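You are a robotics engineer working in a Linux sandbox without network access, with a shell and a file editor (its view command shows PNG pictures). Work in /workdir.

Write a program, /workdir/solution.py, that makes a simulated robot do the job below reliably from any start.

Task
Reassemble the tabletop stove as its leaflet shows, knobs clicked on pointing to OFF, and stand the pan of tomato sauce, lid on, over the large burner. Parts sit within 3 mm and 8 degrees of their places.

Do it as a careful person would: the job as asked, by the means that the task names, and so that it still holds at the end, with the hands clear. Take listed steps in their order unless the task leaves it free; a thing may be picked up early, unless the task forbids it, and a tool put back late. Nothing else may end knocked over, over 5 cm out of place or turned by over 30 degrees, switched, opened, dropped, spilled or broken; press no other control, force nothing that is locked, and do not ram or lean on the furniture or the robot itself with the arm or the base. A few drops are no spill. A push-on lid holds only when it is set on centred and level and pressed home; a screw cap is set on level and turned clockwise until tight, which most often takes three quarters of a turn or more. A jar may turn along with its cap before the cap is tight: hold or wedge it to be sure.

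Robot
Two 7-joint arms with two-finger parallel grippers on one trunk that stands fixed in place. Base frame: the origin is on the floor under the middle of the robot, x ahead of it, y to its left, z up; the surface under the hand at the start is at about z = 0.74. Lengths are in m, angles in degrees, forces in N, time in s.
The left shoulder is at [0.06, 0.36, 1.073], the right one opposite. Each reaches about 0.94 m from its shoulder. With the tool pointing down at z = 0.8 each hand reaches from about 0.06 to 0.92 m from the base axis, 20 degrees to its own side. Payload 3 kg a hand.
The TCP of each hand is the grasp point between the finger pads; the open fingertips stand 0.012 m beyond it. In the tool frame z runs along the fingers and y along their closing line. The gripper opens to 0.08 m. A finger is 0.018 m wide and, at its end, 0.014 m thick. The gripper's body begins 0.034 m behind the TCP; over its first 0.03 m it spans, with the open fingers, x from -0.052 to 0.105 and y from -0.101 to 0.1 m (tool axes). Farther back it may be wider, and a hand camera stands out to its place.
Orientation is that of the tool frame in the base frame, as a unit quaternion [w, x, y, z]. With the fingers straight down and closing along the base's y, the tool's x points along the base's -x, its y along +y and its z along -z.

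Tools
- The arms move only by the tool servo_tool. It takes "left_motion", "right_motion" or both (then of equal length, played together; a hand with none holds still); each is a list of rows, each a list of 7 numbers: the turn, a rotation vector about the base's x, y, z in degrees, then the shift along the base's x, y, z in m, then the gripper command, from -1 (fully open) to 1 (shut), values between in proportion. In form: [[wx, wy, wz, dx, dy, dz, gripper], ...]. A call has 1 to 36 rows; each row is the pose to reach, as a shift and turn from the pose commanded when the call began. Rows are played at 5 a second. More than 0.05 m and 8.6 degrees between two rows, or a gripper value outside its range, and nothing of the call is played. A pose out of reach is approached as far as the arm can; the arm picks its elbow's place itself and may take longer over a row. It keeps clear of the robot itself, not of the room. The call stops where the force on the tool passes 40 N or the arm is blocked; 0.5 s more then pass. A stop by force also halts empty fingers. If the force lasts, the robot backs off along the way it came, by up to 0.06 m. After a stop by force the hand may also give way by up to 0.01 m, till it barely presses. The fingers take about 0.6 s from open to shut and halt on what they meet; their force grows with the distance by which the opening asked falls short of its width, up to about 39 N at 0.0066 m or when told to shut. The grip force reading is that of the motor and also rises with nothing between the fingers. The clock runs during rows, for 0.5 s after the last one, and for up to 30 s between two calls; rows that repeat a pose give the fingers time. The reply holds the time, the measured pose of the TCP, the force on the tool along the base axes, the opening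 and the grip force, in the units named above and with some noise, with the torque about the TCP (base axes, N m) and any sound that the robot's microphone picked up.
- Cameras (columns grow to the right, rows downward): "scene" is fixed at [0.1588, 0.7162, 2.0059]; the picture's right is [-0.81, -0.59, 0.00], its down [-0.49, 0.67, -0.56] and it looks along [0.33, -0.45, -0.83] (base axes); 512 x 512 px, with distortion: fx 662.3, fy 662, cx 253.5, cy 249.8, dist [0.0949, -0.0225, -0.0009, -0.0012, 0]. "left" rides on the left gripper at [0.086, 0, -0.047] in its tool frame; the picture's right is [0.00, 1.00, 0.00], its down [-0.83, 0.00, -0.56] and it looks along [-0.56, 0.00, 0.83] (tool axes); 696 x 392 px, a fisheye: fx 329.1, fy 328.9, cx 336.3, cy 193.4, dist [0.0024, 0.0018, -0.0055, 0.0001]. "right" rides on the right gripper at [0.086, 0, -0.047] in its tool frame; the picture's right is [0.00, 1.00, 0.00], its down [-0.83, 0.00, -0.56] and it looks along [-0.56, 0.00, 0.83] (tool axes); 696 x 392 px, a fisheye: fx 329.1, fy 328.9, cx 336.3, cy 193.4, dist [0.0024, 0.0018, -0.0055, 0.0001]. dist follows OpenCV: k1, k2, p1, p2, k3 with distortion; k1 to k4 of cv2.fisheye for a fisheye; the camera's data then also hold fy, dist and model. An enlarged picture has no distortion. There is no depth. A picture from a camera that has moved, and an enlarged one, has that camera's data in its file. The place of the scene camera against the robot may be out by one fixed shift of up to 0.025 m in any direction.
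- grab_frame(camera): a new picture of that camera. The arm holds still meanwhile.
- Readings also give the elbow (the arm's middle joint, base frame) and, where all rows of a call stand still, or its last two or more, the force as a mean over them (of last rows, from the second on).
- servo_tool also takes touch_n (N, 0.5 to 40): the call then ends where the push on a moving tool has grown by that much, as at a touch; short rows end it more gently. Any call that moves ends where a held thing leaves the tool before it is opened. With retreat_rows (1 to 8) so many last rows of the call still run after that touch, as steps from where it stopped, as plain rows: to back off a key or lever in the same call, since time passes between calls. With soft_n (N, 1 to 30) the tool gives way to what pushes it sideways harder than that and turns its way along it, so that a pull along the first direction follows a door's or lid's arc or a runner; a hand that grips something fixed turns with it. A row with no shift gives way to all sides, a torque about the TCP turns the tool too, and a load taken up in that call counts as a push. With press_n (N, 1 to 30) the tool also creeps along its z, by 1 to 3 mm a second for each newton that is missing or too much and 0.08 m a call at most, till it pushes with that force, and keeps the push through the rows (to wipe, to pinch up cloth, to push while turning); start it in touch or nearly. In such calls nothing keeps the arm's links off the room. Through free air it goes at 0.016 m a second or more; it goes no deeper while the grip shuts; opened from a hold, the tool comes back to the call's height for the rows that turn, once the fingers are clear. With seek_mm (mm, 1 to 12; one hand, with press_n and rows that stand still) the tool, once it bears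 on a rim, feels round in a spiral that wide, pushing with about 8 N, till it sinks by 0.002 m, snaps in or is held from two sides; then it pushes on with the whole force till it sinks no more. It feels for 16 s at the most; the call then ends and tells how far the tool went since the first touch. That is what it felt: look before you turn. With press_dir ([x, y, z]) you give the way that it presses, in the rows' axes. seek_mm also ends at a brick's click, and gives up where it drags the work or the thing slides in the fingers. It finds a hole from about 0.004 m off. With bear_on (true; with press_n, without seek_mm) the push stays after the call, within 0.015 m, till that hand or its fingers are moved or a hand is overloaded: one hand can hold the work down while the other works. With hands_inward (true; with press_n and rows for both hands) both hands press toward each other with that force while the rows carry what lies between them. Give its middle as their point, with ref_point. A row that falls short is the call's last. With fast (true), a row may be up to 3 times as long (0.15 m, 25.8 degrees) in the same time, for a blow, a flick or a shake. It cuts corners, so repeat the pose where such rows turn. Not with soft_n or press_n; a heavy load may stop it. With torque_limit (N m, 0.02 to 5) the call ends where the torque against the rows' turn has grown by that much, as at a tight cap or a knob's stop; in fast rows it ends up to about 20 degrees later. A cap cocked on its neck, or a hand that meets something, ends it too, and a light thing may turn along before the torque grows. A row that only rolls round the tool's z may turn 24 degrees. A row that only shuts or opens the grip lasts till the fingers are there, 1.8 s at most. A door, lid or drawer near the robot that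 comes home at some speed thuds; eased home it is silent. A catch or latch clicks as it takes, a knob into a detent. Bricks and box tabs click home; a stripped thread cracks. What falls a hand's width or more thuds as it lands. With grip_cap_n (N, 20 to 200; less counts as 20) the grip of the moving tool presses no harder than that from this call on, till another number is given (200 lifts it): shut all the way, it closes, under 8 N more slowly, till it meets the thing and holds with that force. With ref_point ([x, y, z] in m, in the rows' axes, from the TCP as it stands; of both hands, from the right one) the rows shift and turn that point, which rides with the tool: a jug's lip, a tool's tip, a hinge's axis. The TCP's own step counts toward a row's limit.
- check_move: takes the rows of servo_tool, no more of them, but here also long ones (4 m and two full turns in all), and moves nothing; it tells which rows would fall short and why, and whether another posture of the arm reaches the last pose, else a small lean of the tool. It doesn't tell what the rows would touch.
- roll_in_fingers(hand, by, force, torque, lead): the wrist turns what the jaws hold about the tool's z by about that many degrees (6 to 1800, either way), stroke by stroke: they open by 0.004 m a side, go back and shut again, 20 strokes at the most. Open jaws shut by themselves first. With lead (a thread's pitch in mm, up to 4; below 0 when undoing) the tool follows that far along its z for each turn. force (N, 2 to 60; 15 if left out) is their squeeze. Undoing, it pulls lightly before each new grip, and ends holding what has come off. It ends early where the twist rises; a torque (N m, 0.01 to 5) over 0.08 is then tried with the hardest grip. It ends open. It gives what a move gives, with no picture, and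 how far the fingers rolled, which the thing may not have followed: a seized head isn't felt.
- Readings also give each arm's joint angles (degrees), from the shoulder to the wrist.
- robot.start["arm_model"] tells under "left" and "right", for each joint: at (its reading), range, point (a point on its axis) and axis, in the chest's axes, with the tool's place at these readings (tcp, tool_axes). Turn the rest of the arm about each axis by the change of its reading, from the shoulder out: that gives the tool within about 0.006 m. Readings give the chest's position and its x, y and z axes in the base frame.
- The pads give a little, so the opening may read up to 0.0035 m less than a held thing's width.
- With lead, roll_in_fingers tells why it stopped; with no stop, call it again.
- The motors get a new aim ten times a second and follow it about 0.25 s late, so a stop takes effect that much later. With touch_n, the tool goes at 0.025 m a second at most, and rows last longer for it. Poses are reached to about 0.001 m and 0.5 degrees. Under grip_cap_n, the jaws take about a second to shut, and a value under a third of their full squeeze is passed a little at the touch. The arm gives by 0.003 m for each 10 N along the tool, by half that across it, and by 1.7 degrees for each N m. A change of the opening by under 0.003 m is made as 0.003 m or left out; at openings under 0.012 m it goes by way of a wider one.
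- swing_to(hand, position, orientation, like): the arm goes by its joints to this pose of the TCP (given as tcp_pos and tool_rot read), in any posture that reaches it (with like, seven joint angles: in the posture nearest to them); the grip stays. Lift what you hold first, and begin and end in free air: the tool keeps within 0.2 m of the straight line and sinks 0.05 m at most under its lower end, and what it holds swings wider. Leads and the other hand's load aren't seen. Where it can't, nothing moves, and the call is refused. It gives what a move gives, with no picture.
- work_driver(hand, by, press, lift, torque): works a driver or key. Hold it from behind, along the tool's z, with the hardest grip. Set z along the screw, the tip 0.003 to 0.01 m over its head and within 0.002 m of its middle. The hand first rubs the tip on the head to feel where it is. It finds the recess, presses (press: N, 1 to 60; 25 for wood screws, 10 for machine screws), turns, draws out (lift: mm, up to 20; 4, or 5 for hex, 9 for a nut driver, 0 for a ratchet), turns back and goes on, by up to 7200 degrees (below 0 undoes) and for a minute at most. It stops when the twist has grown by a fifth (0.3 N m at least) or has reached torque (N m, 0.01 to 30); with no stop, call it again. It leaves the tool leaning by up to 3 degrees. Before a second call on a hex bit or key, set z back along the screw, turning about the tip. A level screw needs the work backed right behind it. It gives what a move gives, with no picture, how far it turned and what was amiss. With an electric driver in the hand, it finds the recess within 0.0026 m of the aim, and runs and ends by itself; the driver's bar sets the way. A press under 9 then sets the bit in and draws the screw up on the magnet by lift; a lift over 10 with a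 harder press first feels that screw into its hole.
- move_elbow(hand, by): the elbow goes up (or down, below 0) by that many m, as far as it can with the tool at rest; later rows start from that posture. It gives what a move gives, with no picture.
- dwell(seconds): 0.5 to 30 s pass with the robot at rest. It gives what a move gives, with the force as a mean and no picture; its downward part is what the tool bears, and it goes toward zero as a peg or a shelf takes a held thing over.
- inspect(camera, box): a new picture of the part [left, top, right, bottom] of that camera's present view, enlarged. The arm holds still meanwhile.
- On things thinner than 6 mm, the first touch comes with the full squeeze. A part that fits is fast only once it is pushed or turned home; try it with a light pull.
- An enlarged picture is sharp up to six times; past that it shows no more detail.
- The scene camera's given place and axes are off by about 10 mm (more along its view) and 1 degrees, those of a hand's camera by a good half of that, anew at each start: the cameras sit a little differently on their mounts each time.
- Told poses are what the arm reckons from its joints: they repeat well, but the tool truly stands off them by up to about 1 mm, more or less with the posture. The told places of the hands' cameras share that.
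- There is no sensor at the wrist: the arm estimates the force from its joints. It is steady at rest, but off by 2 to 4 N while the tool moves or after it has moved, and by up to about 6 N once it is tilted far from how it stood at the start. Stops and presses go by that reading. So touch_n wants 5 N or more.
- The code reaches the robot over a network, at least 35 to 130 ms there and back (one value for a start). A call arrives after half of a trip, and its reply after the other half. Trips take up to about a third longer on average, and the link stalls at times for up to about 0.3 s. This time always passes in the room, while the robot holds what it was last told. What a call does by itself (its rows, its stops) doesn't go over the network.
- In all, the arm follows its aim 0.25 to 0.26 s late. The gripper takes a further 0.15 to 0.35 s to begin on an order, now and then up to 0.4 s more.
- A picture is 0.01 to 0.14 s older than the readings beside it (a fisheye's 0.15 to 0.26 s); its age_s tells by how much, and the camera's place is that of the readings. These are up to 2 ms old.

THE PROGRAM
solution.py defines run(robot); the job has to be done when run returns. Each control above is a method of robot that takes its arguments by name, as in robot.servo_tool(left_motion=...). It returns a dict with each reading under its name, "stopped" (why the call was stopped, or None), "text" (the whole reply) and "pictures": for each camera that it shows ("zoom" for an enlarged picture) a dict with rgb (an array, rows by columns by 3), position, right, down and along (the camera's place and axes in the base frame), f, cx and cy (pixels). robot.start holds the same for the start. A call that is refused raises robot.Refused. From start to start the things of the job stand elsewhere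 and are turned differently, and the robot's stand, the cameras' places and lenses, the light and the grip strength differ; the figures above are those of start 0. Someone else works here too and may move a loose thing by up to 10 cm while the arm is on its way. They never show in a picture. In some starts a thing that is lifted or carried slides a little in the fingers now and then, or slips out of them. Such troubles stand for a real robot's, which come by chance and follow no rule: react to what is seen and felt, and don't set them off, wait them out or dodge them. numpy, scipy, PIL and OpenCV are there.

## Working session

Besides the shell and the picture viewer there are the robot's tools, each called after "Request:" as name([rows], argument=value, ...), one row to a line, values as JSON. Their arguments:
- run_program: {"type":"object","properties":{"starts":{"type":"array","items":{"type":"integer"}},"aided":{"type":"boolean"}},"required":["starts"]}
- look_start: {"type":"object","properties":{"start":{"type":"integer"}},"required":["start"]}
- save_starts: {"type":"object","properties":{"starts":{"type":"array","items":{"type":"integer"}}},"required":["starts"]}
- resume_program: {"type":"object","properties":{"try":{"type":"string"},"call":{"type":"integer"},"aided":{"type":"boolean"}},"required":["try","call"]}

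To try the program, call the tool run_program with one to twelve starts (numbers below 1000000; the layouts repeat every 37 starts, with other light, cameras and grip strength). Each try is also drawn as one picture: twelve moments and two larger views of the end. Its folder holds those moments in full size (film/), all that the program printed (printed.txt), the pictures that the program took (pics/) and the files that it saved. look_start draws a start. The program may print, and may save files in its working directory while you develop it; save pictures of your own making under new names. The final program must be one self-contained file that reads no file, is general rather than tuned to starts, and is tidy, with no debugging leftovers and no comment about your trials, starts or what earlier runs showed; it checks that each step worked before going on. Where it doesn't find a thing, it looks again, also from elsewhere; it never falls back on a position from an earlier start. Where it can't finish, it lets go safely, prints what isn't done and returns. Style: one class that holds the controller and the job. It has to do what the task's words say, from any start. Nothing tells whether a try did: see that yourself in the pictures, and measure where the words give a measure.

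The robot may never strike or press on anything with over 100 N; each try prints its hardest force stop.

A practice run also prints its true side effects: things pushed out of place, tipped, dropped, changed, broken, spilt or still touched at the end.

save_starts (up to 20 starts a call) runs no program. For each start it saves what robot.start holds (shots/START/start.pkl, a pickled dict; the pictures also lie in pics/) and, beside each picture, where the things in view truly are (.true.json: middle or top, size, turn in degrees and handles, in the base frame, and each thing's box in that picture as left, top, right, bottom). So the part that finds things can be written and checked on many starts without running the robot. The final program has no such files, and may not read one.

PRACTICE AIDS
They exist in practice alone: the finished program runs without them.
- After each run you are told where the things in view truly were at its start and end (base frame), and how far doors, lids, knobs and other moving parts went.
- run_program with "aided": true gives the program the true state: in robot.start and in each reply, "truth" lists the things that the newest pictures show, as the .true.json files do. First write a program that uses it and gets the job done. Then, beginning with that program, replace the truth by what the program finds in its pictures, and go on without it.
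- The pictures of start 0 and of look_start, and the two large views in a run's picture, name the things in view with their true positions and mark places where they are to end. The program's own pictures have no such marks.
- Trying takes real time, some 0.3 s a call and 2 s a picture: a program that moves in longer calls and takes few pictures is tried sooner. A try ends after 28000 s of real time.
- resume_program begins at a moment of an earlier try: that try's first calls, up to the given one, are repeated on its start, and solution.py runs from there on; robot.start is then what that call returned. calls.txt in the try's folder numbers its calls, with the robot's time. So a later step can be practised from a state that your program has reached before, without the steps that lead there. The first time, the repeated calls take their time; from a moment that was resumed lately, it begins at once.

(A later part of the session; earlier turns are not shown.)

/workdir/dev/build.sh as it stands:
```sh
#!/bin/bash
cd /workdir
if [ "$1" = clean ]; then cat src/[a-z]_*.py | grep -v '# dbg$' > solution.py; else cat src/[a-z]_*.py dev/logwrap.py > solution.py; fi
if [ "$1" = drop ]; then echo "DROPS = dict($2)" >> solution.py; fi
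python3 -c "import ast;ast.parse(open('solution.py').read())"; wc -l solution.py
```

```bash
cd /workdir && sed -n 1460,1830p solution.py
```

```text
            raise Trouble(f"the place for the {place.kind} is not where it was")
        for part in self.parts:
            if part.place and base is self.stove:
                part.pose = found.pose @ inv(base.pose) @ part.pose
        base.pose = found.pose

    def hand_for(self, target):
        """The pose of the hand that has the held part at a target, and level as far as the hand may lean."""
        yaw, pitch = stance_of(target @ inv(self.held.pose))[3:5]
        pitch = np.clip(pitch, *self.held.pitches)
        turned = frame(yaw=yaw, pitch=np.arange(pitch, max(pitch, 0) + 0.5))
        poses = frame(*target[:3, 3]) @ turned @ frame(*-self.held.pose[:3, 3])
        return poses[np.argmax(posture(self.hand, poses).slack > 0)]

    def hand_over(self, spot):
        """The pose of the hand that stands the held part on a spot, or as low there as it and the fingertips can go."""
        pose = self.hand_for(spot)
        solids = SHAPES[self.held.part.kind]
        load = hand_shape(self.gap())[:2] + placed(solids, self.held.pose)
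        return raised(pose, max(underside(solids, spot) - underside(load, pose), 0))

    def let_go(self):
        """Open the fingers a little and rise clear of what was between them."""
        if self.held:
            self.held.part.pose, self.held = self.pose() @ self.held.pose, None
        self.set_grip(self.gap() + FINGER_PLAY)
        self.move(raised(self.pose(), 0.02, way_out(self.pose())), 0.2)
        self.move(raised(self.pose(), HOVER - 0.02), rest=2)

    def set_down(self, spot):
        """Stand the held part on a free spot and let go."""
        part = self.held.part
        self.travel(raised(self.hand_over(spot), 0.015), self.held.pace, rest=2)
        self.look_at_load()
        self.move(raised(self.hand_over(spot), 0.01), self.held.pace / 3)
        if self.lower(self.hand_over(spot), 1.5 * MM, 9, 1.5 * MM) > 7 * MM and not self.held.blocked:
            self.held.blocked = True  # if the next spot is no better, something hangs under the part
            self.clutter[footprints([(SHAPES[part.kind], spot)]) > 0] = CLUTTER_HEIGHT
            raise Trouble(f"something is in the way of the {part.kind}")
        self.let_go()
        part.pose = frame(*(part.pose - spot)[:2, 3]) @ spot

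    def line_up(self, place, height, nudge=(0, 0, 0)):
        """Hold the part level at a height over its place. Gives the pose of the hand that has it in there."""
        goal = self.hand_for(target_of(place) @ frame(yaw=nudge[2]))
        goal[:2, 3] += unit(goal[:2, :2].T).T @ nudge[:2] * MM
        self.move(raised(goal, height), 0.2)
        return goal

    def slide_in(self, place):
        """Lower the held part into its place; if it catches on a rim, ease off and try beside it.

        A catch may swivel it in the fingers. After a large swivel it is drawn off straight, to be taken anew.
        """
        height, pitch = place.depth + 4 * MM, stance_of(self.pose())[4]
        for nudge in NUDGES:
            goal = self.line_up(place, height, nudge)
            if abs(stance_of(goal)[4] - pitch) > 10.5 or tilt_of(goal @ self.held.pose) > 5:
                break
            short = self.lower(goal, 1.5 * MM, 12, 1 * MM)
            if short < (3 if place.kind == "knob" else 1.4) * MM:
                return goal
            height = short + 2 * MM
            self.move(raised(self.pose(), 2 * MM), 0.2)
            self.look_at_load()
        self.move(raised(self.line_up(place, height), place.depth + 0.01), 0.2)
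        raise Trouble(f"the {place.kind} does not go into its place")

    def click_on(self, goal):
        """Push the held knob home, no harder than it takes to hear it snap."""
        for force in (20, 26, 32):
            if "snap" not in self.sounds:
                self.lower(goal, 1.5 * MM, force, (force + 10) * ARM_GIVE)
        if "snap" not in self.sounds:
            raise Trouble("the knob does not click on")

    def put(self, place):
        """Set the held part into its place, let go, and count it as fitted if it is seen to sit right."""
        part, self.sounds = self.held.part, ""
        self.travel(raised(self.hand_for(target_of(place)), place.depth + 0.04), self.held.pace, rest=2)
        try:
            high = self.look_at_load(self.marks(place))
            self.measure_base(place, [high])
            self.move(raised(self.hand_for(target_of(place)), place.depth + 0.008), self.held.pace / 3, rest=2)
            low = self.look_at_load(self.marks(place))
            if place.base is self.stove:  # any other base is mostly hidden by now
                self.measure_base(place, [high, low])
            goal = self.slide_in(place)
            if part.kind == "knob":
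                self.click_on(goal)
        except Trouble:
            self.suspect(target_of(place)[:3, 3])
            raise
        self.let_go()
        view = self.look(np.vstack([hull(part), self.marks(place)]))
        if not self.sits_right(part, place, [view]):
            self.confirm(part, place)
        part.place, place.part = place, part

    def sits_right(self, part, place, views):
        """Measure where the views show a part, and tell whether that is in its place."""
        self.measure_base(place, views)
        target = target_of(place)
        others = self.around(target[:3, 3], part)
        found = fit(views, SHAPES[part.kind], target, SEATED, others)
        found = recheck_turn(views, part.kind, found, 25, SEATED, others)
        error = twist_of(inv(target) @ found.pose)
        part.pose = found.pose
        enough = 0.35 if part.kind == "pan" else 0.45  # the lid hides the pan's clearest edges
        return (found.found > enough and norm(error[:3]) < 2.5 * MM and error[2] < 1.5 * MM
                and norm(error[3:5]) < np.radians(3) and abs(error[5]) < np.radians(5))

    def confirm(self, part, place):
        """Make sure, from three sides, that a part sits in its place."""
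        if not self.sits_right(part, place, self.views_round(part.pose[:3, 3])):
            self.lose(part)
            raise Trouble(f"the {part.kind} does not sit right")

    def push(self, part, plan):
        """Push a part with shut fingers, if it stands as the plan has it. Gives the pose that it should have then."""
        origin = part.pose
        self.approach(part, plan.hand, plan.poses[0], 0)
        if turn_between(origin, part.pose) > 8:
            return part.pose
        sweep = stance_for(self.hand, part.pose @ inv(origin) @ plan.poses)
        if self.lower(frame_of(sweep[0]), 5 * MM, 9) > 3 * MM:
            raise Trouble(f"the hand met something on its way down to the {part.kind}")
        guess, part.pose = part.pose @ inv(origin) @ plan.result, None
        self.follow(sweep, 0.2)
        self.follow(np.array([sweep[-1], (sweep[-1] + sweep[-2]) / 2]), 0.2)
        self.move(raised(self.pose(), HOVER), 0.5, rest=2)
        return guess

    def push_pan(self, pan, plan):
        """Push the pan, and see where it has gone."""
        guess = self.push(pan, plan)
        found = settle([self.look()], "pan", guess, self.scene(pan), 0.02)
        if found.found < 0.4:
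            raise Trouble("the pan is not where it should be")
        pan.pose = found.pose

    # ------------------------------------------------------------ the steps

    def leaflet(self):
        """The leaflet's steps one by one, each as the places that it fills.

        A place lies on a base and is known by marks on it; its part slides in over a depth.
        """
        def on_stove(kind, size, height, depth, yaw=0):
            x, marks = (SPINDLE_X, SPINDLES) if kind == "knob" else (BURNER_X, BURNERS)
            return Record(kind=kind, base=self.stove, marks=marks[size], depth=depth * MM, part=None,
                          pose=frame(x * MM, SIZES[size][1] * MM, height * MM, yaw))

        def on_part(kind, below, height, depth):
            return Record(kind=kind, base=below.part, marks=SHAPES[below.kind], depth=depth * MM, part=None,
                          pose=frame(z=height * MM))

        yield (tubes := [on_stove("tube", size, 3.8, 12) for size in SIZES])
        crowns = [on_stove(f"{size} crown", size, 16, 18) for size in SIZES]
        for crown, tube in zip(crowns, tubes):
            crown.pose[:2, 3] = (crown.pose + inv(self.stove.pose) @ tube.part.pose)[:2, 3] / 2
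        yield crowns
        yield [on_part(f"{size} cap", crown, 15, 4) for size, crown in zip(SIZES, crowns)]
        yield [on_stove("knob", size, 2, 12) for size in SIZES]
        yield [on_stove("stand", size, 0.3, 5) for size in SIZES]
        yield [pan := on_stove("pan", "large", PAN_SEAT, 3, HANDLE_BEARING)]
        yield [on_part("lid", pan, 39.8, 5)]

    def free_spots(self, part, yaws, origin):
        """Where a part can stand for a while.

        That is on the table, and for the pan also over the middle burner. A small part that has fallen
        over is stood up on a corner of the stove, where the hand has room to lean.
        """
        maps = self.obstacles(part)
        spots = table_spots(part.kind, yaws[0], origin, maps)
        if part.kind == "pan":
            spots.append(apply(self.stove.pose, np.array([BURNER_X, 0, PAN_SEAT]) * MM))
        if part.kind in ("tube", "knob") and tilt_of(origin) > 45:
            spots = apply(self.stove.pose, np.array(list(product((-82, 82), (-197, 197), [0]))) * MM)
        return roomy(part.kind, np.array([frame(*spot, yaw) for spot in spots for yaw in yaws]), maps)

    def plan_away(self, part):
        """The best way to carry a part to another free spot. A tube that cannot be stood up is laid where it can."""
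        maps, yaws = self.obstacles(part), stance_of(np.array([self.stove.pose, part.pose]))[:, 3]
        if part.kind not in SYMMETRY:
            yaws = [0]
        elif part.kind == "knob":
            yaws = np.arange(0, 360, 30)
        poses = [part.pose, upended(*SHAPES["tube"], part.pose)] if part.kind == "tube" else [part.pose]

        def best(spots):
            plans = [plan_carry(part.kind, pose, spot, maps, LITTLE_CARE) for pose, spot in product(poses, spots)]
            return min(plans, key=lambda plan: plan.cost, default=Record(cost=np.inf))

        plan = best(spot for spot in self.free_spots(part, yaws, part.pose)
                    if astray(part) or norm((spot - part.pose)[:2, 3]) > 0.05)
        if plan.cost == np.inf and part.kind == "tube" and tilt_of(part.pose) > 45:
            plan = best(frame(*spot, 90) @ inv(ON_FLANK) for spot in table_spots("lid", 0, part.pose, maps)[1:])
        return plan

    def clear_away(self, parts):
        """Carry the first of these parts that a hand can take to another free spot. Tells whether there was one."""
        for part in parts:
            plan = self.plan_away(part)
            if plan.cost < np.inf:
                part.pose = plan.origin
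                self.carry(part, plan, None)
                return True
        return False

    def rake_in(self, part):
        """Draw a part that is out of reach nearer, with the ring of a stand. Tells whether there was a way."""
        stands = [other for other in self.parts if other.kind == "stand" and not other.place and other is not part]
        plans = [plan_rake(part.kind, part.pose, stand.pose, self.obstacles(part, stand)) for stand in stands]
        stand, plan = min(zip(stands, plans), key=lambda pair: pair[1].cost, default=(None, Record(cost=np.inf)))
        if plan.cost < np.inf and self.take(stand, plan):
            spot, back = plan.target @ plan.turn, -RAKE_PLAY * unit(plan.shift)
            self.travel(raised(self.hand_over(spot), 0.045), self.held.pace, rest=2)
            self.look_at_load()
            self.move(raised(self.hand_over(spot), 0.035), self.held.pace / 3)
            low = raised(self.hand_over(spot), 1.5 * MM)
            if self.lower(low, 3 * MM, 9) > 4 * MM:
                raise Trouble(f"the stand does not go round the {part.kind}")
            part.pose = frame(*plan.shift + back) @ part.pose
            self.move(frame(*plan.shift) @ low, 0.15)
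            self.move(frame(*plan.shift + back) @ low, 0.15)
            self.move(raised(self.pose(), 0.02), 0.2)
            self.free_hand()
        return plan.cost < np.inf

    def make_way(self, part):
        """For a part that no hand can take: draw it nearer, clear away a loose neighbour, or push it into the open."""
        gaps = {cdist(hull(other)[:, :2], hull(part)[:, :2]).min(): other for other in self.parts
                if other is not part and not other.place and other.kind != "pan"}
        if self.rake_in(part) or self.clear_away([gaps[gap] for gap in sorted(gaps) if gap < 0.1]):
            return
        shove = plan_shove(part.kind, part.pose, self.obstacles(part), self.obstacles())
        if not shove:
            if astray(part):
                self.lose(part)
            raise Trouble(f"there is no way to carry the {part.kind}")
        self.suspect(self.push(part, shove)[:3, 3])

    def choose(self, places):
        """Which part to carry next, to which place (none for a stopover), and how."""
        parts = [part for part in self.parts if not part.place and any(part.kind == place.kind for place in places)]
        plans = np.full((len(parts), len(places)), Record(cost=np.inf))
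        for i, part in enumerate(parts):
            maps = self.obstacles(part)
            for j, place in enumerate(places):
                if place.kind == part.kind:
                    plans[i, j] = plan_carry(part.kind, part.pose, target_of(place), maps)
        cost = np.array([[min(plan.cost, 20) + 100 * (part.kind != place.kind) for plan, place in zip(row, places)]
                         for row, part in zip(plans, parts)])
        pairs = zip(*linear_sum_assignment(cost))
        i, j = min(pairs, key=lambda at: cost[at] + (getattr(plans[at], "hand", None) != self.hand))
        part, place, plan = parts[i], places[j], plans[i, j]
        if plan.cost > 5:
            target = target_of(place)
            turns = (0, -15, -30) if part.kind == "pan" else (0, 45, -45) if "crown" in part.kind else (0,)
            spots = self.free_spots(part, np.add(turns, stance_of(target)[3]), part.pose)
            other = plan_stopover(part.kind, part.pose, target, spots, self.obstacles(part))
            if other.cost + STOPOVER_COST < plan.cost:
                place, plan = None, other
        return part, place, plan

    def free_hand(self):
        """After a setback: stand whatever is still held on a free spot, and rise clear."""
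        if self.held:
            part, maps = self.held.part, self.obstacles()
            spots = self.free_spots(part, stance_of(self.held.origin)[3] + np.arange(0, 360, 15), self.held.origin)
            poses, here = np.reshape([self.hand_over(spot) for spot in spots], (-1, 4, 4)), self.pose()
            cost, yaw = effort(self.hand, poses, self.gap(), maps)
            cost += abs(yaw - stance_for(self.hand, here)[3]) / 200 + norm(spots[:, :3, 3] - here[:3, 3], axis=1)
            self.move(raised(self.pose(), 0.02), 0.2)
            if cost.min(initial=np.inf) == np.inf:
                raise Trouble(f"there is nowhere to stand the {part.kind}")
            self.set_down(spots[cost.argmin()])
        elif self.pose()[2, 3] < LOOKOUT_HEIGHT - HOVER:
            self.let_go()

    def carry(self, part, plan, place):
        """Carry a part to a place, or to the plan's own target if there is none."""
        if place and part.kind == "pan":  # the pan will hide its burner
            self.use(plan.hand)
            self.grip[self.hand] = plan.width + FINGER_PLAY
            self.travel(raised(plan.put, 0.02), rest=2)
            self.measure_base(place, [self.look(self.marks(place))])
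        if not self.take(part, plan):
            return
        if not place:
            self.set_down(plan.target @ plan.turn)
            return
        place.pose = place.pose @ plan.turn
        self.put(place)
        if part.kind == "lid":
            self.confirm(place.base, place.base.place)

    def advance(self):
        """Make one move toward filling the places of the steps that have been begun."""
        if not self.surveyed:
            self.survey()
        self.search()
        strays = sorted(filter(astray, self.parts), key=lambda part: -hull(part)[:, 2].max())
        if self.clear_away(strays):
            return
        if self.missing():
            raise Trouble("cannot find the " + " and the ".join(part.kind for part in self.missing()))
        if strays:
            self.make_way(strays[0])
            return
        places, pan = unfilled(self.steps), self.parts[KIT.index("pan")]
        if places[0].kind == "pan" and on_table(pan):
            push = plan_push(pan.pose, self.obstacles(pan), self.obstacles())
            if push:
                self.push_pan(pan, push)
                return
        part, place, plan = self.choose(places)
        if plan.cost < np.inf:
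            self.carry(part, plan, place)
        else:
            self.make_way(part)

    def complete(self, step):
        """Fill the places of a step, and first any of an earlier step that have become empty."""
        self.steps.append(step)
        troubled = False
        for _ in range(TRIES):
            try:
                if troubled:
                    self.free_hand()
                troubled = False
                self.advance()
            except Trouble as trouble:
                print(f"Setback: {trouble}.")
                # A missing part explains a setback. Without one, the whole table is looked over again.
                self.surveyed &= bool(self.missing())
                self.setbacks, troubled = self.setbacks + 1, True
            if not unfilled(self.steps):
                return True
        return False

    def withdraw(self):
        """Let go of whatever is still held where it has something to stand on, and park the hand."""
        with suppress(Trouble):
            self.free_hand()
        with suppress(Trouble):
            if self.held:
                self.lower(raised(self.pose(), TABLE - (self.pose() @ self.held.pose)[2, 3]), 5 * MM, 9)
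                self.let_go()
        with suppress(Trouble):
            self.travel(frame(*PARKED[self.hand]))

    def run(self):
        for step in self.leaflet():
            if not self.complete(step):
                break
        self.withdraw()
        unfitted = [part.kind for part in self.parts if not part.place]
        if unfitted:
            print(f"Not done. Still to be fitted: {', '.join(unfitted)}.")
        else:
            print("The stove is assembled and the lidded pan stands on it.")


def run(robot):
    StoveJob(robot).run()
```

```bash
cd /workdir && tail -75 runs/047_start323/calls.txt | cut -c1-260; ls runs/047_start323/pics | tail -30; cat dev/logwrap.py | head -120; grep -n '# dbg$' src/*.py | head -40
```

```text
365 635.8 s servo_tool
366 638.5 s servo_tool
367 639.7 s servo_tool
368 639.8 s inspect
369 642.0 s servo_tool
370 642.2 s inspect
371 643.4 s servo_tool
372 645.6 s servo_tool
373 647.2 s servo_tool
374 648.5 s servo_tool
375 649.9 s servo_tool
376 650.0 s inspect
377 655.5 s servo_tool
378 659.8 s servo_tool
379 663.8 s servo_tool
380 665.3 s servo_tool
381 665.4 s grab_frame
382 669.9 s servo_tool
383 674.1 s servo_tool
384 678.3 s servo_tool
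385 679.7 s servo_tool
386 681.7 s servo_tool
387 681.8 s grab_frame
388 684.9 s servo_tool
389 690.0 s servo_tool
390 690.1 s inspect
391 695.4 s servo_tool
392 700.6 s servo_tool
393 701.8 s servo_tool
394 702.0 s grab_frame
395 706.4 s servo_tool
396 706.5 s inspect
397 708.2 s servo_tool
398 709.7 s servo_tool
399 711.7 s servo_tool
400 717.9 s servo_tool
401 724.2 s servo_tool
402 730.4 s servo_tool
403 736.6 s servo_tool
404 736.7 s inspect
405 739.5 s servo_tool
406 739.6 s inspect
407 740.7 s servo_tool
408 742.7 s servo_tool
409 743.7 s servo_tool
410 745.8 s servo_tool
411 747.0 s servo_tool
412 748.4 s servo_tool
413 748.5 s inspect
414 753.1 s servo_tool
415 754.6 s servo_tool
416 754.7 s grab_frame
417 758.4 s servo_tool
418 758.5 s inspect
419 760.2 s servo_tool
420 761.4 s servo_tool
421 763.1 s servo_tool
422 767.3 s servo_tool
423 767.5 s inspect
424 769.6 s servo_tool
425 769.7 s inspect
426 770.8 s servo_tool
427 773.0 s servo_tool
428 774.4 s servo_tool
429 775.6 s servo_tool
430 777.0 s servo_tool
431 777.1 s inspect
432 778.7 s servo_tool
433 778.8 s inspect
434 783.3 s servo_tool
435 783.4 s inspect
436 787.9 s servo_tool
437 788.0 s inspect
438 792.6 s servo_tool
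439 797.0 s servo_tool
433_right.json
433_right.png
436_zoom.json
436_zoom.png
440_right.json
440_right.png
442_zoom.json
442_zoom.png
451_zoom.json
451_zoom.png
453_zoom.json
453_zoom.png
461_zoom.json
461_zoom.png
464_right.json
464_right.png
466_zoom.json
466_zoom.png
471_zoom.json
471_zoom.png
473_zoom.json
473_zoom.png
479_zoom.json
479_zoom.png
481_zoom.json
481_zoom.png
483_zoom.json
483_zoom.png
486_zoom.json
486_zoom.png


# ---- development only: log of the calls
_run = run
np.set_printoptions(suppress=True, precision=3, linewidth=200, legacy="1.25")
def show(p): return np.r_[p[:3,3]*1000,np.degrees(np.arctan2(p[1,0],p[0,0])),tilt_of(p)].round(1)
_calls = []
def log(*a):
    with open("dbg.txt", "a") as f: print(f"[{len(_calls)}]", *a, file=f)
def dump(job, views, kind, point):
    import pickle
    things=[(t.kind,t.pose) for t in [job.stove,*job.parts] if t.pose is not None]
    V=[{k:v for k,v in vars(w).items() if k not in("image","blurred","rgb")} for w in views]
    calls=[i+1 for i,c in enumerate(_calls) if c[0]=="inspect"][-len(views):]
    pickle.dump(dict(views=V,calls=calls,kind=kind,point=point,things=things),open(f"loc_{len(_calls)}_{kind.replace(' ','')}.pkl","wb"))
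DROPS = {}
log_ = log
def run(robot):
    import pickle, traceback
    log = _calls
    import random
    rnd = random.Random(int(robot.start["left_tcp_pos"][0]*1e4)+int(robot.start["right_tcp_pos"][1]*1e4)); state = dict(held=None, drop=False, count=0)
    def inject(name, kw):
        held = job.held
        if name != "servo_tool" or not held or "touch_n" in kw: return None
        if state["held"] is not held:
            state.update(held=held, drop=rnd.random() < DROPS.get(held.part.kind.split()[-1], 0))
        key = [k for k in kw if k.endswith("_motion")][0]; rows = kw[key]
        if not state["drop"] or np.hypot(*rows[-1][3:5]) < 0.08 or tilt_of(held.origin) > 4 or held.origin[2,3] > TABLE+0.004: return None
        state["drop"] = False
        k = rnd.randrange(0, max(1, min(7, len(rows) - 3))); opened = max(-1, 1 - 2 * (held.gap + 0.012) / OPEN)
        r = dict(robot.servo_tool(**{key: rows[:k] + [row[:6] + [opened] for row in (rows[k:] + rows[-1:] * 4)[:4]]}))
        r["stopped"] = "INJECTED the held thing left the tool"
        return r
    class Logged:
        start = robot.start
        Refused = robot.Refused
        def __getattr__(self, name):
            def call(**kw):
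                try:
                    r = inject(name, kw) or getattr(robot, name)(**kw)
                except robot.Refused as e:
                    log.append((name, kw, {"refused": str(e)})); raise
                s = dict(r)
                s["pictures"] = {c: {k: v for k, v in p.items() if k != "rgb"} for c, p in r.get("pictures", {}).items()}
                log.append((name, kw, s))
                return r
            return call
    if DROPS.get("misturn"):
        plain, done = StoveJob.slide_in, []
        def slide_in(self, place):
            if "crown" not in place.kind or place.kind in done: return plain(self, place)
            done.append(place.kind); pose = place.pose; place.pose = pose @ frame(yaw=rnd.choice([-1, 1]) * rnd.uniform(6, 10)); log_("MISTURN")
            try: return plain(self, place)
            finally: place.pose = pose
        StoveJob.slide_in = slide_in
    if DROPS.get("topple"):
        plain_put, toppled = StoveJob.put, []
        def put(self, place):
            if place.kind.split()[-1] != DROPS["topple"] or any(p is place for p in toppled): return plain_put(self, place)
            toppled.append(place); maps = self.obstacles()
            for _ in range(300):
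                x, y = rnd.uniform(0.45, 0.85), rnd.uniform(-0.3, 0.13)
                pose = frame(x, y, max(heights_under(maps[-1], np.array([x, y])), TABLE) + 0.06, rnd.uniform(-180, 180), 42)
                if effort(self.hand, pose[None], 0.03, maps)[0][0] < 2: break
            self.travel(pose, rest=2); self.held = None; self.set_grip(self.gap() + 0.02); self.suspect(self.pose()[:3, 3]); log_("TOPPLE", show(pose))
            raise Trouble("toppled")
        StoveJob.put = put
    if DROPS.get("rake"):
        plain_adv, raked = StoveJob.advance, []
        def advance(self):
            global EASY_REACH
            if self.surveyed and not self.missing() and not self.mishaps:
                for name in ("tube", "cap", "crown"):
                    if name not in raked:
                        raked.append(name)
                        far = lambda p: min(norm(p.pose[:2, 3] - s[:2]) for s in SHOULDERS.values())
                        for part in sorted((p for p in self.parts if name in p.kind and not p.place), key=far, reverse=True):
                            EASY_REACH = far(part) - 0.06
                            try:
                                if self.rake_in(part): log_("RAKED", part.kind, show(part.pose)); return
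                            finally: EASY_REACH = 0.83
            plain_adv(self)
        StoveJob.advance = advance
    if DROPS.get("doubt"):
        plain_sits, doubted = StoveJob.sits_right, []
        def sits_right(self, part, place, views):
            ok = plain_sits(self, part, place, views)
            if part.kind == DROPS["doubt"] and len(views) == 3 and not doubted: doubted.append(1); log_("DOUBT"); return False
            return ok
        StoveJob.sits_right = sits_right
    if DROPS.get("tries"): globals()["TRIES"] = DROPS["tries"]
    if DROPS.get("steps"):
        import itertools
        whole = StoveJob.leaflet
        StoveJob.leaflet = lambda self: itertools.islice(whole(self), DROPS["steps"])
    try:
        if DROPS.get("state"):
            d, n = DROPS["state"]
            Logged.start = {**pickle.load(open(f"/workdir/runs/{d}/log.pkl", "rb"))[0]}
            job = StoveJob(Logged()); vars(job).update(pickle.load(open(f"/workdir/view/state_{d}_{n}.pkl", "rb")))
            for p in job.parts: vars(p).setdefault("lost_at", None)
            job.readings.update(robot.start); job.complete(job.steps.pop()); job.withdraw()
        else:
            job = StoveJob(Logged()); job.run()
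    except Exception:
        import traceback
        with open('dbg.txt','a') as f: traceback.print_exc(file=f)
        print(traceback.format_exc()[-300:])
    finally:
        import resource, time; log_("peak MB", resource.getrusage(resource.RUSAGE_SELF).ru_maxrss // 1024, "cpu", round(time.process_time()))
        pickle.dump((robot.start, log), open("log.pkl", "wb"))
_view_of = view_of
def view_of(picture, *a):
    v = _view_of(picture, *a); v.rgb = picture["rgb"]; return v
src/f_job.py:94:            log("unwind", self.readings[f"{hand}_joint angles"])  # dbg
src/f_job.py:97:            log("    to", self.readings[f"{hand}_joint angles"])  # dbg
src/f_job.py:114:        if reply["stopped"] or reply.get("heard"): log("   !", str(reply["stopped"]).split(": ")[-1][:45], reply.get("heard"))  # dbg
src/f_job.py:136:            if norm(miss[:3]) > 3 * MM: log("   miss", (miss[:3] / MM).round(1), np.degrees(miss[3:]).round(1))  # dbg
src/f_job.py:164:        free = self.readings[f"{self.hand}_contact_force"][2]  # dbg
src/f_job.py:172:        log("   short", round(short / MM, 1), "off", ((self.pose() - pose)[:2, 3] / MM).round(1), "push", round(self.readings[f"{self.hand}_contact_force"][2] - free, 1))  # dbg
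src/f_job.py:260:        log(self.hand, "calibrated", show(pose), round(error, 2), [round(f.found, 2) for f in fits])  # dbg
src/f_job.py:305:                log("found", candidate.kind, show(candidate.pose), round(candidate.found, 2), round(candidate.score, 2))  # dbg
src/f_job.py:316:                        log("   gone", part.kind, found.points, round(found.found, 2))  # dbg
src/f_job.py:339:            dump(self, views, part.kind, point)  # dbg
src/f_job.py:342:            log("located", part.kind, show(found.pose), round(found.found, 2))  # dbg
src/f_job.py:357:                log("   still", part.kind, bool(part.place), ((found.pose - part.pose)[:3, 3] / MM).round(1), round(tilt_of(inv(part.pose) @ found.pose), 1), round(found.found, 2), found.points)  # dbg
src/f_job.py:401:        log("   above", show(found.pose), round(found.found, 2), found.points, "turned" if found is turned else "")  # dbg
src/f_job.py:423:        log("   close", show(part.pose), round(near.found, 2), near.points, "off", (twist_of(inv(self.pose()) @ part.pose @ grasp)[:3] / MM).round(1))  # dbg
src/f_job.py:429:        log("   gap", self.gap(), "of", plan.width)  # dbg
src/f_job.py:444:        change = twist_of(inv(view.hand) @ found.pose @ inv(self.held.pose)); log("   hold", (change[:3] / MM).round(1), np.degrees(change[3:]).round(1), round(found.found, 2), found.points)  # dbg
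src/f_job.py:458:        log("   base", ((found.pose @ place.pose - target)[:3, 3] / MM).round(1), round(found.found, 2), found.points)  # dbg
src/f_job.py:569:        log("   CHECK", part.kind, (error[:3] / MM).round(1), np.degrees(error[3:]).round(1), round(found.found, 2), found.points)  # dbg
src/f_job.py:584:        log("push", show(part.pose), "to", show(plan.result), plan.hand, stance_of(plan.poses[0]).round(3), round(plan.cost, 1))  # dbg
src/f_job.py:601:        log("   pushed", show(found.pose), "guess", show(guess), round(found.found, 2), found.points)  # dbg
src/f_job.py:670:            log("clear", part.kind, show(part.pose), round(plan.cost, 1))  # dbg
src/f_job.py:672:                log(f"{self.readings['time_s']:.0f}s", part.kind, show(part.pose), "->", "away", plan.hand, stance_of(plan.take)[3:].round(), stance_of(plan.put).round(3), round(plan.cost, 1))  # dbg
src/f_job.py:683:        log("rake", part.kind, show(part.pose), [round(plan.cost, 1) for plan in plans])  # dbg
src/f_job.py:684:        if plan.cost < np.inf: log(f"{self.readings['time_s']:.0f}s", "stand", show(stand.pose), "->", "rake", plan.hand, stance_of(plan.take)[3:].round(), stance_of(plan.put).round(3), plan.shift)  # dbg
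src/f_job.py:734:        if plan.cost < np.inf: log(f"{self.readings['time_s']:.0f}s", part.kind, show(part.pose), "->", "place" if place else "stopover", plan.hand, stance_of(plan.take)[3:].round(), stance_of(plan.put).round(3), round(plan.cost, 1))  # dbg
src/f_job.py:805:                log("TROUBLE", trouble)  # dbg
```

```bash
cd /workdir && grep -h "CHECK pan" runs/04[034]_start*/dbg.txt | awk '{$1="";print}' | head -100
```

```text
 CHECK pan [-0.5 -0.3 -0.2] [ 0.1 -0. 0.1] 0.83 338
 CHECK pan [-0.6 -0.7 -0.7] [0.5 0. 0.5] 0.65 552
 CHECK pan [ 0.6 -0.4 0.2] [-0. -0.7 -0.1] 0.82 283
 CHECK pan [ 0.2 -1. -0.1] [ 0.1 0.2 -0.1] 0.58 565
 CHECK pan [-0.6 -0.2 0.3] [ 0.1 -0.3 -0.2] 0.82 291
 CHECK pan [-0.7 -0.4 -0.5] [ 0.1 0.1 -0.1] 0.58 563
 CHECK pan [-1.2 1.3 0.7] [ 0.1 -0.4 0. ] 0.82 295
 CHECK pan [-1.1 0.6 0.1] [ 0.8 -0.3 0.6] 0.55 580
 CHECK pan [-0.3 -0.3 0.2] [ 0.3 -0.2 -0.2] 0.83 337
 CHECK pan [-0.5 -1.9 0.1] [0.2 0.3 0. ] 0.52 548
 CHECK pan [-0.7 -0.8 0.6] [ 0.2 -0.3 0.6] 0.85 309
 CHECK pan [-0.8 -1.4 -0.4] [-0. -0. 0.6] 0.56 566
 CHECK pan [0.3 0.9 0.7] [ 0.1 -0.6 0. ] 0.82 287
 CHECK pan [0.1 0.4 0. ] [0.3 0. 0.2] 0.57 526
 CHECK pan [-1.1 -0. 0.2] [ 0.1 0.2 -0.4] 0.83 337
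 CHECK pan [-0.8 -0.1 -0.2] [0.6 0.2 0.2] 0.63 563
 CHECK pan [-0.9 -0.8 0.3] [ 0.1 -0.2 0.4] 0.81 328
 CHECK pan [-0.7 -0.4 0.2] [0.2 0.4 0.4] 0.58 556
 CHECK pan [-1.3 -0.2 -0.2] [0.1 0.1 0.5] 0.81 365
 CHECK pan [-1.1 -0.3 0. ] [0.8 0.2 0.4] 0.51 703
 CHECK pan [-0.1 0.5 0.4] [0.2 0.1 0.3] 0.82 341
 CHECK pan [-0. -0.4 0.6] [ 0.9 -0.2 0.3] 0.55 552
 CHECK pan [-0. 0.4 0.1] [ 0.2 -0.2 -0.4] 0.81 318
 CHECK pan [0. 0. 0.] [ 0.4 0.3 -0.4] 0.52 660
 CHECK pan [0. 0.4 0.3] [ 0.2 0.1 -0.3] 0.84 343
 CHECK pan [ 0.7 -0.1 0. ] [0.8 0.3 0.1] 0.54 610
 CHECK pan [-0.9 0.1 0. ] [0. 0.1 0.5] 0.84 391
 CHECK pan [-0.5 0.4 -0.3] [-0.3 0.5 -0.3] 0.55 532
 CHECK pan [-1.8 -0.5 0.4] [ 0. -0.2 0.2] 0.84 322
 CHECK pan [-1.6 -0.3 0.1] [0.2 0.6 0.3] 0.59 550
 CHECK pan [ 0.3 -1.1 0.1] [ 0. -0.3 0.1] 0.84 286
 CHECK pan [ 1.2 -0. -0. ] [-0.1 0. -0.1] 0.59 518
 CHECK pan [-1.2 -0.4 0. ] [ 0. -0.3 -0.6] 0.84 322
 CHECK pan [-1.1 -0.6 -0.8] [ 0.3 -0.1 -0.6] 0.61 523
 CHECK pan [-0.8 1. 0.5] [ 0.2 -0.3 -0.1] 0.8 328
 CHECK pan [-0.7 0.6 -0.2] [0.8 0.2 0.1] 0.55 593
 CHECK pan [-1.1 0.2 0. ] [0.1 0.2 0.5] 0.83 379
 CHECK pan [-0.7 0.4 -0.2] [0.4 0.4 0.5] 0.57 564
 CHECK pan [ 0.1 0. -0.4] [-0. 0.2 0.3] 0.82 315
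 CHECK pan [ 0.4 0.3 -0.6] [0.2 0.2 0.2] 0.6 561
 CHECK pan [-0.1 0.3 -0. ] [ 0.1 -0.2 -0.3] 0.85 309
 CHECK pan [ 0.8 0. -0.4] [-0. 0.2 -0.3] 0.56 550
 CHECK pan [-0.7 0.3 -0.2] [ 0.2 0.2 -0.3] 0.82 353
 CHECK pan [-0.4 0.1 -0.1] [0.8 0.3 0.3] 0.54 567
 CHECK pan [-0.7 0.1 0.4] [ 0.2 -0.1 0.5] 0.82 328
 CHECK pan [-0.7 -0.3 -0.3] [0.6 0.2 0.6] 0.61 569
 CHECK pan [-1. -0.6 0.2] [0. 0.2 0.5] 0.79 346
 CHECK pan [-1.1 -0.7 0. ] [0.2 0.4 0.4] 0.58 571
 CHECK pan [-0.1 -0.1 0.4] [ 0.1 -0.3 -0.3] 0.83 319
 CHECK pan [-0.1 -0.3 -0.5] [ 0.3 -0.1 -0.3] 0.57 560
 CHECK pan [-0.1 0.5 0.6] [ 0.1 -0.6 -0. ] 0.81 295
 CHECK pan [-0.3 -0.5 0. ] [ 0.5 -0.9 0.4] 0.54 550
 CHECK pan [-0.5 -0.4 0.3] [0.2 0.2 0.6] 0.79 333
 CHECK pan [-0.2 -0.7 0.9] [0. 0.2 0.4] 0.47 678
 CHECK pan [-0.3 -0.2 -0.2] [ 0.2 -0.3 -0.4] 0.85 289
 CHECK pan [-0.1 -0.4 -0.4] [ 0.4 0.4 -0.5] 0.59 587
 CHECK pan [-1.3 -0.5 -0.2] [ 0.2 0.1 -0.5] 0.83 335
 CHECK pan [-0.3 -0.3 -0.6] [ 0.4 0.3 -0.1] 0.58 541
 CHECK pan [-0.6 0.7 0.2] [ 0.3 -0.1 0.2] 0.84 315
 CHECK pan [-0.6 0.4 -0.1] [ 1. -0. 0.6] 0.61 592
 CHECK pan [ 0.2 -1. 0. ] [ 0.2 -0.2 0.4] 0.82 313
 CHECK pan [ 0.3 -0.7 -0.4] [0.9 0.2 0.6] 0.52 645
 CHECK pan [0.3 0.7 0.1] [ 0. 0.2 -0.1] 0.78 348
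 CHECK pan [0.1 0.2 0.5] [ 0.4 -0.2 0.2] 0.58 551
 CHECK pan [-1.1 -0.3 0.5] [-0. -0.3 0.2] 0.84 287
 CHECK pan [-1.7 -0.5 -0.6] [0.2 0.3 0.4] 0.57 594
 CHECK pan [-1.9 -0.6 -0.1] [0.1 0.2 0. ] 0.82 314
 CHECK pan [-1.2 -1.1 -0.6] [ 0.1 -0.1 0.4] 0.64 533
 CHECK pan [-0.4 0.8 0.1] [ 0.1 0.1 -0.2] 0.82 337
 CHECK pan [ 0.3 0.7 -0.2] [ 0.6 0. -0.1] 0.61 584
```

```bash
cd /workdir && dev/build.sh
```

```text
1968 solution.py
```

Request:
run_program(starts=[323])

```text
start 323: the program ran to its end; ended at 906 s after 488 calls; force stops 0; side effects: none; picture: runs/048_start323/film.png
truly, at the start (base frame, m): tabletop stove middle [0.594, -0.126, 0.779], turned -84.0 degrees; mixer tube middle [0.8, 0.097, 0.755], turned -54.0 degrees; large burner crown middle [0.723, 0.339, 0.749], turned -82.0 degrees; large flame cap middle [0.773, -0.135, 0.745], turned -95.0 degrees; pan stand middle [0.61, 0.198, 0.766], turned -86.0 degrees; mixer tube middle [0.781, 0.055, 0.755], turned -64.0 degrees; medium burner crown middle [0.925, 0.33, 0.749], turned -159.0 degrees; medium flame cap middle [0.768, -0.226, 0.745], turned -89.0 degrees; pan stand middle [0.834, 0.199, 0.766], turned -82.0 degrees; mixer tube middle [0.807, 0.005, 0.755], turned -98.0 degrees; small burner crown middle [0.824, 0.358, 0.749], turned -43.0 degrees; small flame cap middle [0.819, -0.313, 0.745], turned -85.0 degrees; pan stand middle [0.591, 0.401, 0.766], turned -74.0 degrees; small sauce pan middle [0.817, -0.507, 0.763], turned -91.0 degrees; pan lid middle [0.677, -0.45, 0.759], turned -90.0 degrees; control knob middle [0.533, -0.393, 0.752], turned -72.0 degrees
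truly, at the end (base frame, m): tabletop stove middle [0.594, -0.126, 0.779], turned -84.0 degrees; large burner crown middle [0.602, 0.02, 0.815], turned -85.0 degrees; large flame cap middle [0.608, 0.02, 0.826], turned -60.0 degrees; pan stand middle [0.636, -0.269, 0.816], turned -84.0 degrees; medium burner crown middle [0.618, -0.124, 0.815], turned -85.0 degrees; medium flame cap middle [0.622, -0.125, 0.826], turned -94.0 degrees; pan stand middle [0.608, 0.021, 0.816], turned -174.0 degrees; small burner crown middle [0.632, -0.268, 0.815], turned -85.0 degrees; small flame cap middle [0.637, -0.268, 0.826], turned -89.0 degrees; pan stand middle [0.622, -0.124, 0.816], turned -85.0 degrees; small sauce pan middle [0.585, 0.07, 0.864], turned 115.0 degrees; pan lid middle [0.609, 0.02, 0.9], turned -94.0 degrees; control knob middle [0.521, -0.134, 0.805], turned -85.0 degrees; control knob middle [0.506, 0.011, 0.805], turned -85.0 degrees; control knob middle [0.535, -0.278, 0.805], turned -84.0 degrees; jar lid middle [0.57, 0.603, 0.747], turned -90.0 degrees
Setback: the large crown does not go into its place.
The stove is assembled and the lidded pan stands on it.
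```

```bash
cd /workdir && grep -n -A40 "s pan" runs/048_start323/dbg.txt | tail -45; grep -n -B28 -A25 "TROUBLE" runs/048_start323/dbg.txt; grep calibrated runs/048_start323/dbg.txt
```

```text
257:[437] 792s pan [ 816.5 -451.   739.8 -127.2    0.1] -> place right [-127.   33.   -0.] [  0.566   0.109   0.873 115.553  33.022  -0.071] 2.2
258-[440]    base [-0.2 -0.3  0.7] 0.87 124
259-[444]    above [ 817.1 -451.1  739.8 -126.9    0.1] 0.7 293 
260-[445]    short 0.4 off [-0.2 -1.2] push 1.9
261-[446]    close [ 816.8 -452.1  740.9 -126.9    0.3] 0.78 205 off [-0.2 -0.2  0.4]
262-[447]    gap 0.0199 of 0.02
263-[454]    hold [ 0.5 -0.2 -0.7] [ 0.2  0.2 -0. ] 0.78 206
264-[454]    base [0. 0. 0.] 0.0 0
265-[456]    hold [ 0.   0.2 -0. ] [-0.1  0.   0.1] 0.78 205
266-[456]    base [0. 0. 0.] 0.0 0
267-[458]    short -0.3 off [0.2 0.3] push 2.7
268-[462]    base [0. 0. 0.] 0.0 0
269-[462]    CHECK pan [ 0.4  0.1 -0.1] [ 0.1 -0.4 -0.3] 0.81 343
270-[462] 857s lid [ 677.1 -449.9  740.     0.     0. ] -> place right [-50.   4.   0.] [  0.608   0.019   0.918 -54.756   4.407   0.046] 0.9
271-[466]    above [ 674.4 -449.9  740.2    0.     0. ] 0.78 278 
272-[467]    short 0.4 off [-0.1 -0.2] push -1.3
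273-[468]    close [ 674.4 -449.8  740.3    0.     0.1] 0.78 230 off [-0.1  0.4 -0.3]
274-[469]    gap 0.0274 of 0.0275
275-[473]    hold [-0.1  0.1 -0.3] [ 0.  -0.1 -0. ] 0.75 214
276-[473]    base [-0.1  0.4 -0.1] 0.71 258
277-[475]    hold [ 0.1 -0.1  0. ] [0.1 0.1 0.1] 0.79 213
278-[477]    short -0.6 off [1.  0.2] push 1.6
279-[481]    base [ 0.6 -0.2 -0.1] 0.66 120
280-[481]    CHECK lid [ 0.7  0.  -0.6] [-0.4 -0.2  0. ] 0.82 277
281-[487]    base [0. 0. 0.] 0.0 0
282-[487]    CHECK pan [ 0.2 -0.3 -0.6] [ 0.1 -0.1 -0.3] 0.55 571
283-[488] peak MB 309 cpu 103
43-[74]    base [-0.1 -0.  -0.1] 0.81 462
44-[76]    short 0.1 off [0.3 0.3] push 2.2
45-[81]    base [-0.2  0.1  0.1] 0.79 258
46-[81]    CHECK tube [0.5 0.2 0.5] [ 0.1  0.3 -0. ] 0.91 61
47-[81] 167s tube [808.1   4.7 740.   -0.    0. ] -> place left [-160.   25.    0.] [  0.636  -0.267   0.823 155.73   25.037  -0.002] 2.3
48-[84]    above [807.9   4.9 739.5  -0.    0. ] 0.74 81 
49-[85]    short -0.1 off [-0.6 -0.4] push 0.1
50-[86]    close [807.7   5.4 739.5  -0.    0.1] 0.93 81 off [-0.7 -0.6 -0.3]
51-[88]    gap 0.0134 of 0.014
52-[92]    hold [-0.1 -0.2  0.5] [0.  0.2 0.1] 0.92 51
53-[92]    base [ 0.2 -0.4 -0. ] 0.83 206
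54-[94]    hold [-0.1 -0.   0.1] [-0. -0.  0.] 0.92 51
55-[94]    base [ 0.1  0.  -0. ] 0.72 363
56-[96]    short 0.3 off [1.1 0.4] push 3.7
57-[101]    base [0.2 0.2 0.4] 0.81 236
58-[101]    CHECK tube [0.9 0.7 0.1] [ 0.2 -0.6 -0. ] 0.83 61
59-[101] 195s large crown [727.6 339.7 740.    7.9   0. ] -> place left [-22.   8.   0.] [  0.61    0.02    0.821 -24.339   7.969   0.001] 1.3
60-[105]    above [727.5 340.  739.5   7.4   0. ] 0.66 350 
61-[106]    short 0.3 off [-0.1 -0.4] push -0.2
62-[107]    close [727.5 339.9 739.9   7.4   0.1] 0.76 323 off [-0.   0.4 -0. ]
63-[108]    gap 0.0591 of 0.06
64-[112]    hold [ 0.  -0.1 -0.2] [-0.  -0.1  0.2] 0.7 313
65-[112]    base [-0.7  0.  -0.4] 0.82 228
66-[114]    hold [-0. -0.  0.] [ 0.   0.  -0.1] 0.7 313
67-[114]    base [-0.1 -0.1 -0.1] 0.77 417
68-[116]    ! the force on the tool changed by as much as w None
69-[116]    short 16.8 off [ 1.5 -0.1] push -0.2
70-[118]    hold [ 1.1  0.2 -0.1] [-2.  11.   1.6] 0.74 292
71:[121] TROUBLE the large crown does not go into its place
72-[125]    hold [ 0.  -0.  -0.1] [-0. -0. -0.] 0.76 292
73-[127]    short -0.4 off [-0.6 -0.3] push 4.0
74-[146] found large cap [ 773.4 -134.6  739.3   -0.     0. ] 0.9 0.64
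75-[146] found medium cap [ 768.2 -225.9  738.8   -0.     0. ] 0.9 0.63
76-[146] found small cap [ 819.8 -312.8  739.2    0.     0. ] 0.89 0.62
77-[146] found knob [ 533.7 -392.4  739.1   15.8    0. ] 0.86 0.61
78-[146] found knob [ 474.1 -438.4  739.5   -1.9    0. ] 0.87 0.58
79-[146] found knob [ 568.2 -481.4  739.5   57.     0. ] 0.83 0.56
80-[146] found lid [ 677.1 -449.9  740.1   -0.     0. ] 0.86 0.55
81-[146] found stand [835.3 199.6 739.7   8.3   0. ] 0.89 0.38
82-[146] found stand [610.4 198.3 740.1   3.9   0. ] 0.89 0.36
83-[146] found small crown [827.6 361.3 740.2  46.5   0. ] 0.73 0.34
84-[146] found stand [590.1 400.6 740.9  15.9   0. ] 0.88 0.29
85-[146] found medium crown [927.2 326.1 739.8 -67.8   0. ] 0.68 0.28
86-[146] found pan [ 818.6 -452.4  739.3  -91.3    0.1] 0.64 0.26
87-[146] found large crown [419.  160.6 740.2   9.4   0. ] 0.76 0.26
88-[152]    still tube True [-1.  -0.2 -0.4] 0.6 0.86 157
89-[152]    still tube True [-0.7  0.3 -0. ] 0.1 0.84 185
90-[152] 305s large crown [419.  160.6 740.    9.4   0. ] -> place left [-41.  20.   0.] [  0.611   0.018   0.822 -44.354  19.964   0.018] 1.2
91-[156]    above [419.3 159.9 739.3   8.    0. ] 0.71 350 
92-[157]    short -0.1 off [0.2 0.1] push 0.9
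93-[158]    close [419.1 160.3 739.5   8.3   0.1] 0.78 335 off [-0.6  0.1  0.1]
94-[159]    gap 0.0594 of 0.06
95-[163]    hold [-0.1 -0.1  0.1] [-0.   0.1  0. ] 0.7 328
96-[163]    base [-0.1  0.3  0.1] 0.79 202
[21] right calibrated [ 594.1 -126.2  790.     5.6    0.1] 0.55 [0.8, 0.84, 0.8, 0.82, 0.8, 0.8]
[40] left calibrated [ 594.9 -126.4  789.9    5.8    0.1] 0.59 [0.86, 0.84, 0.87, 0.84, 0.82, 0.84]
```

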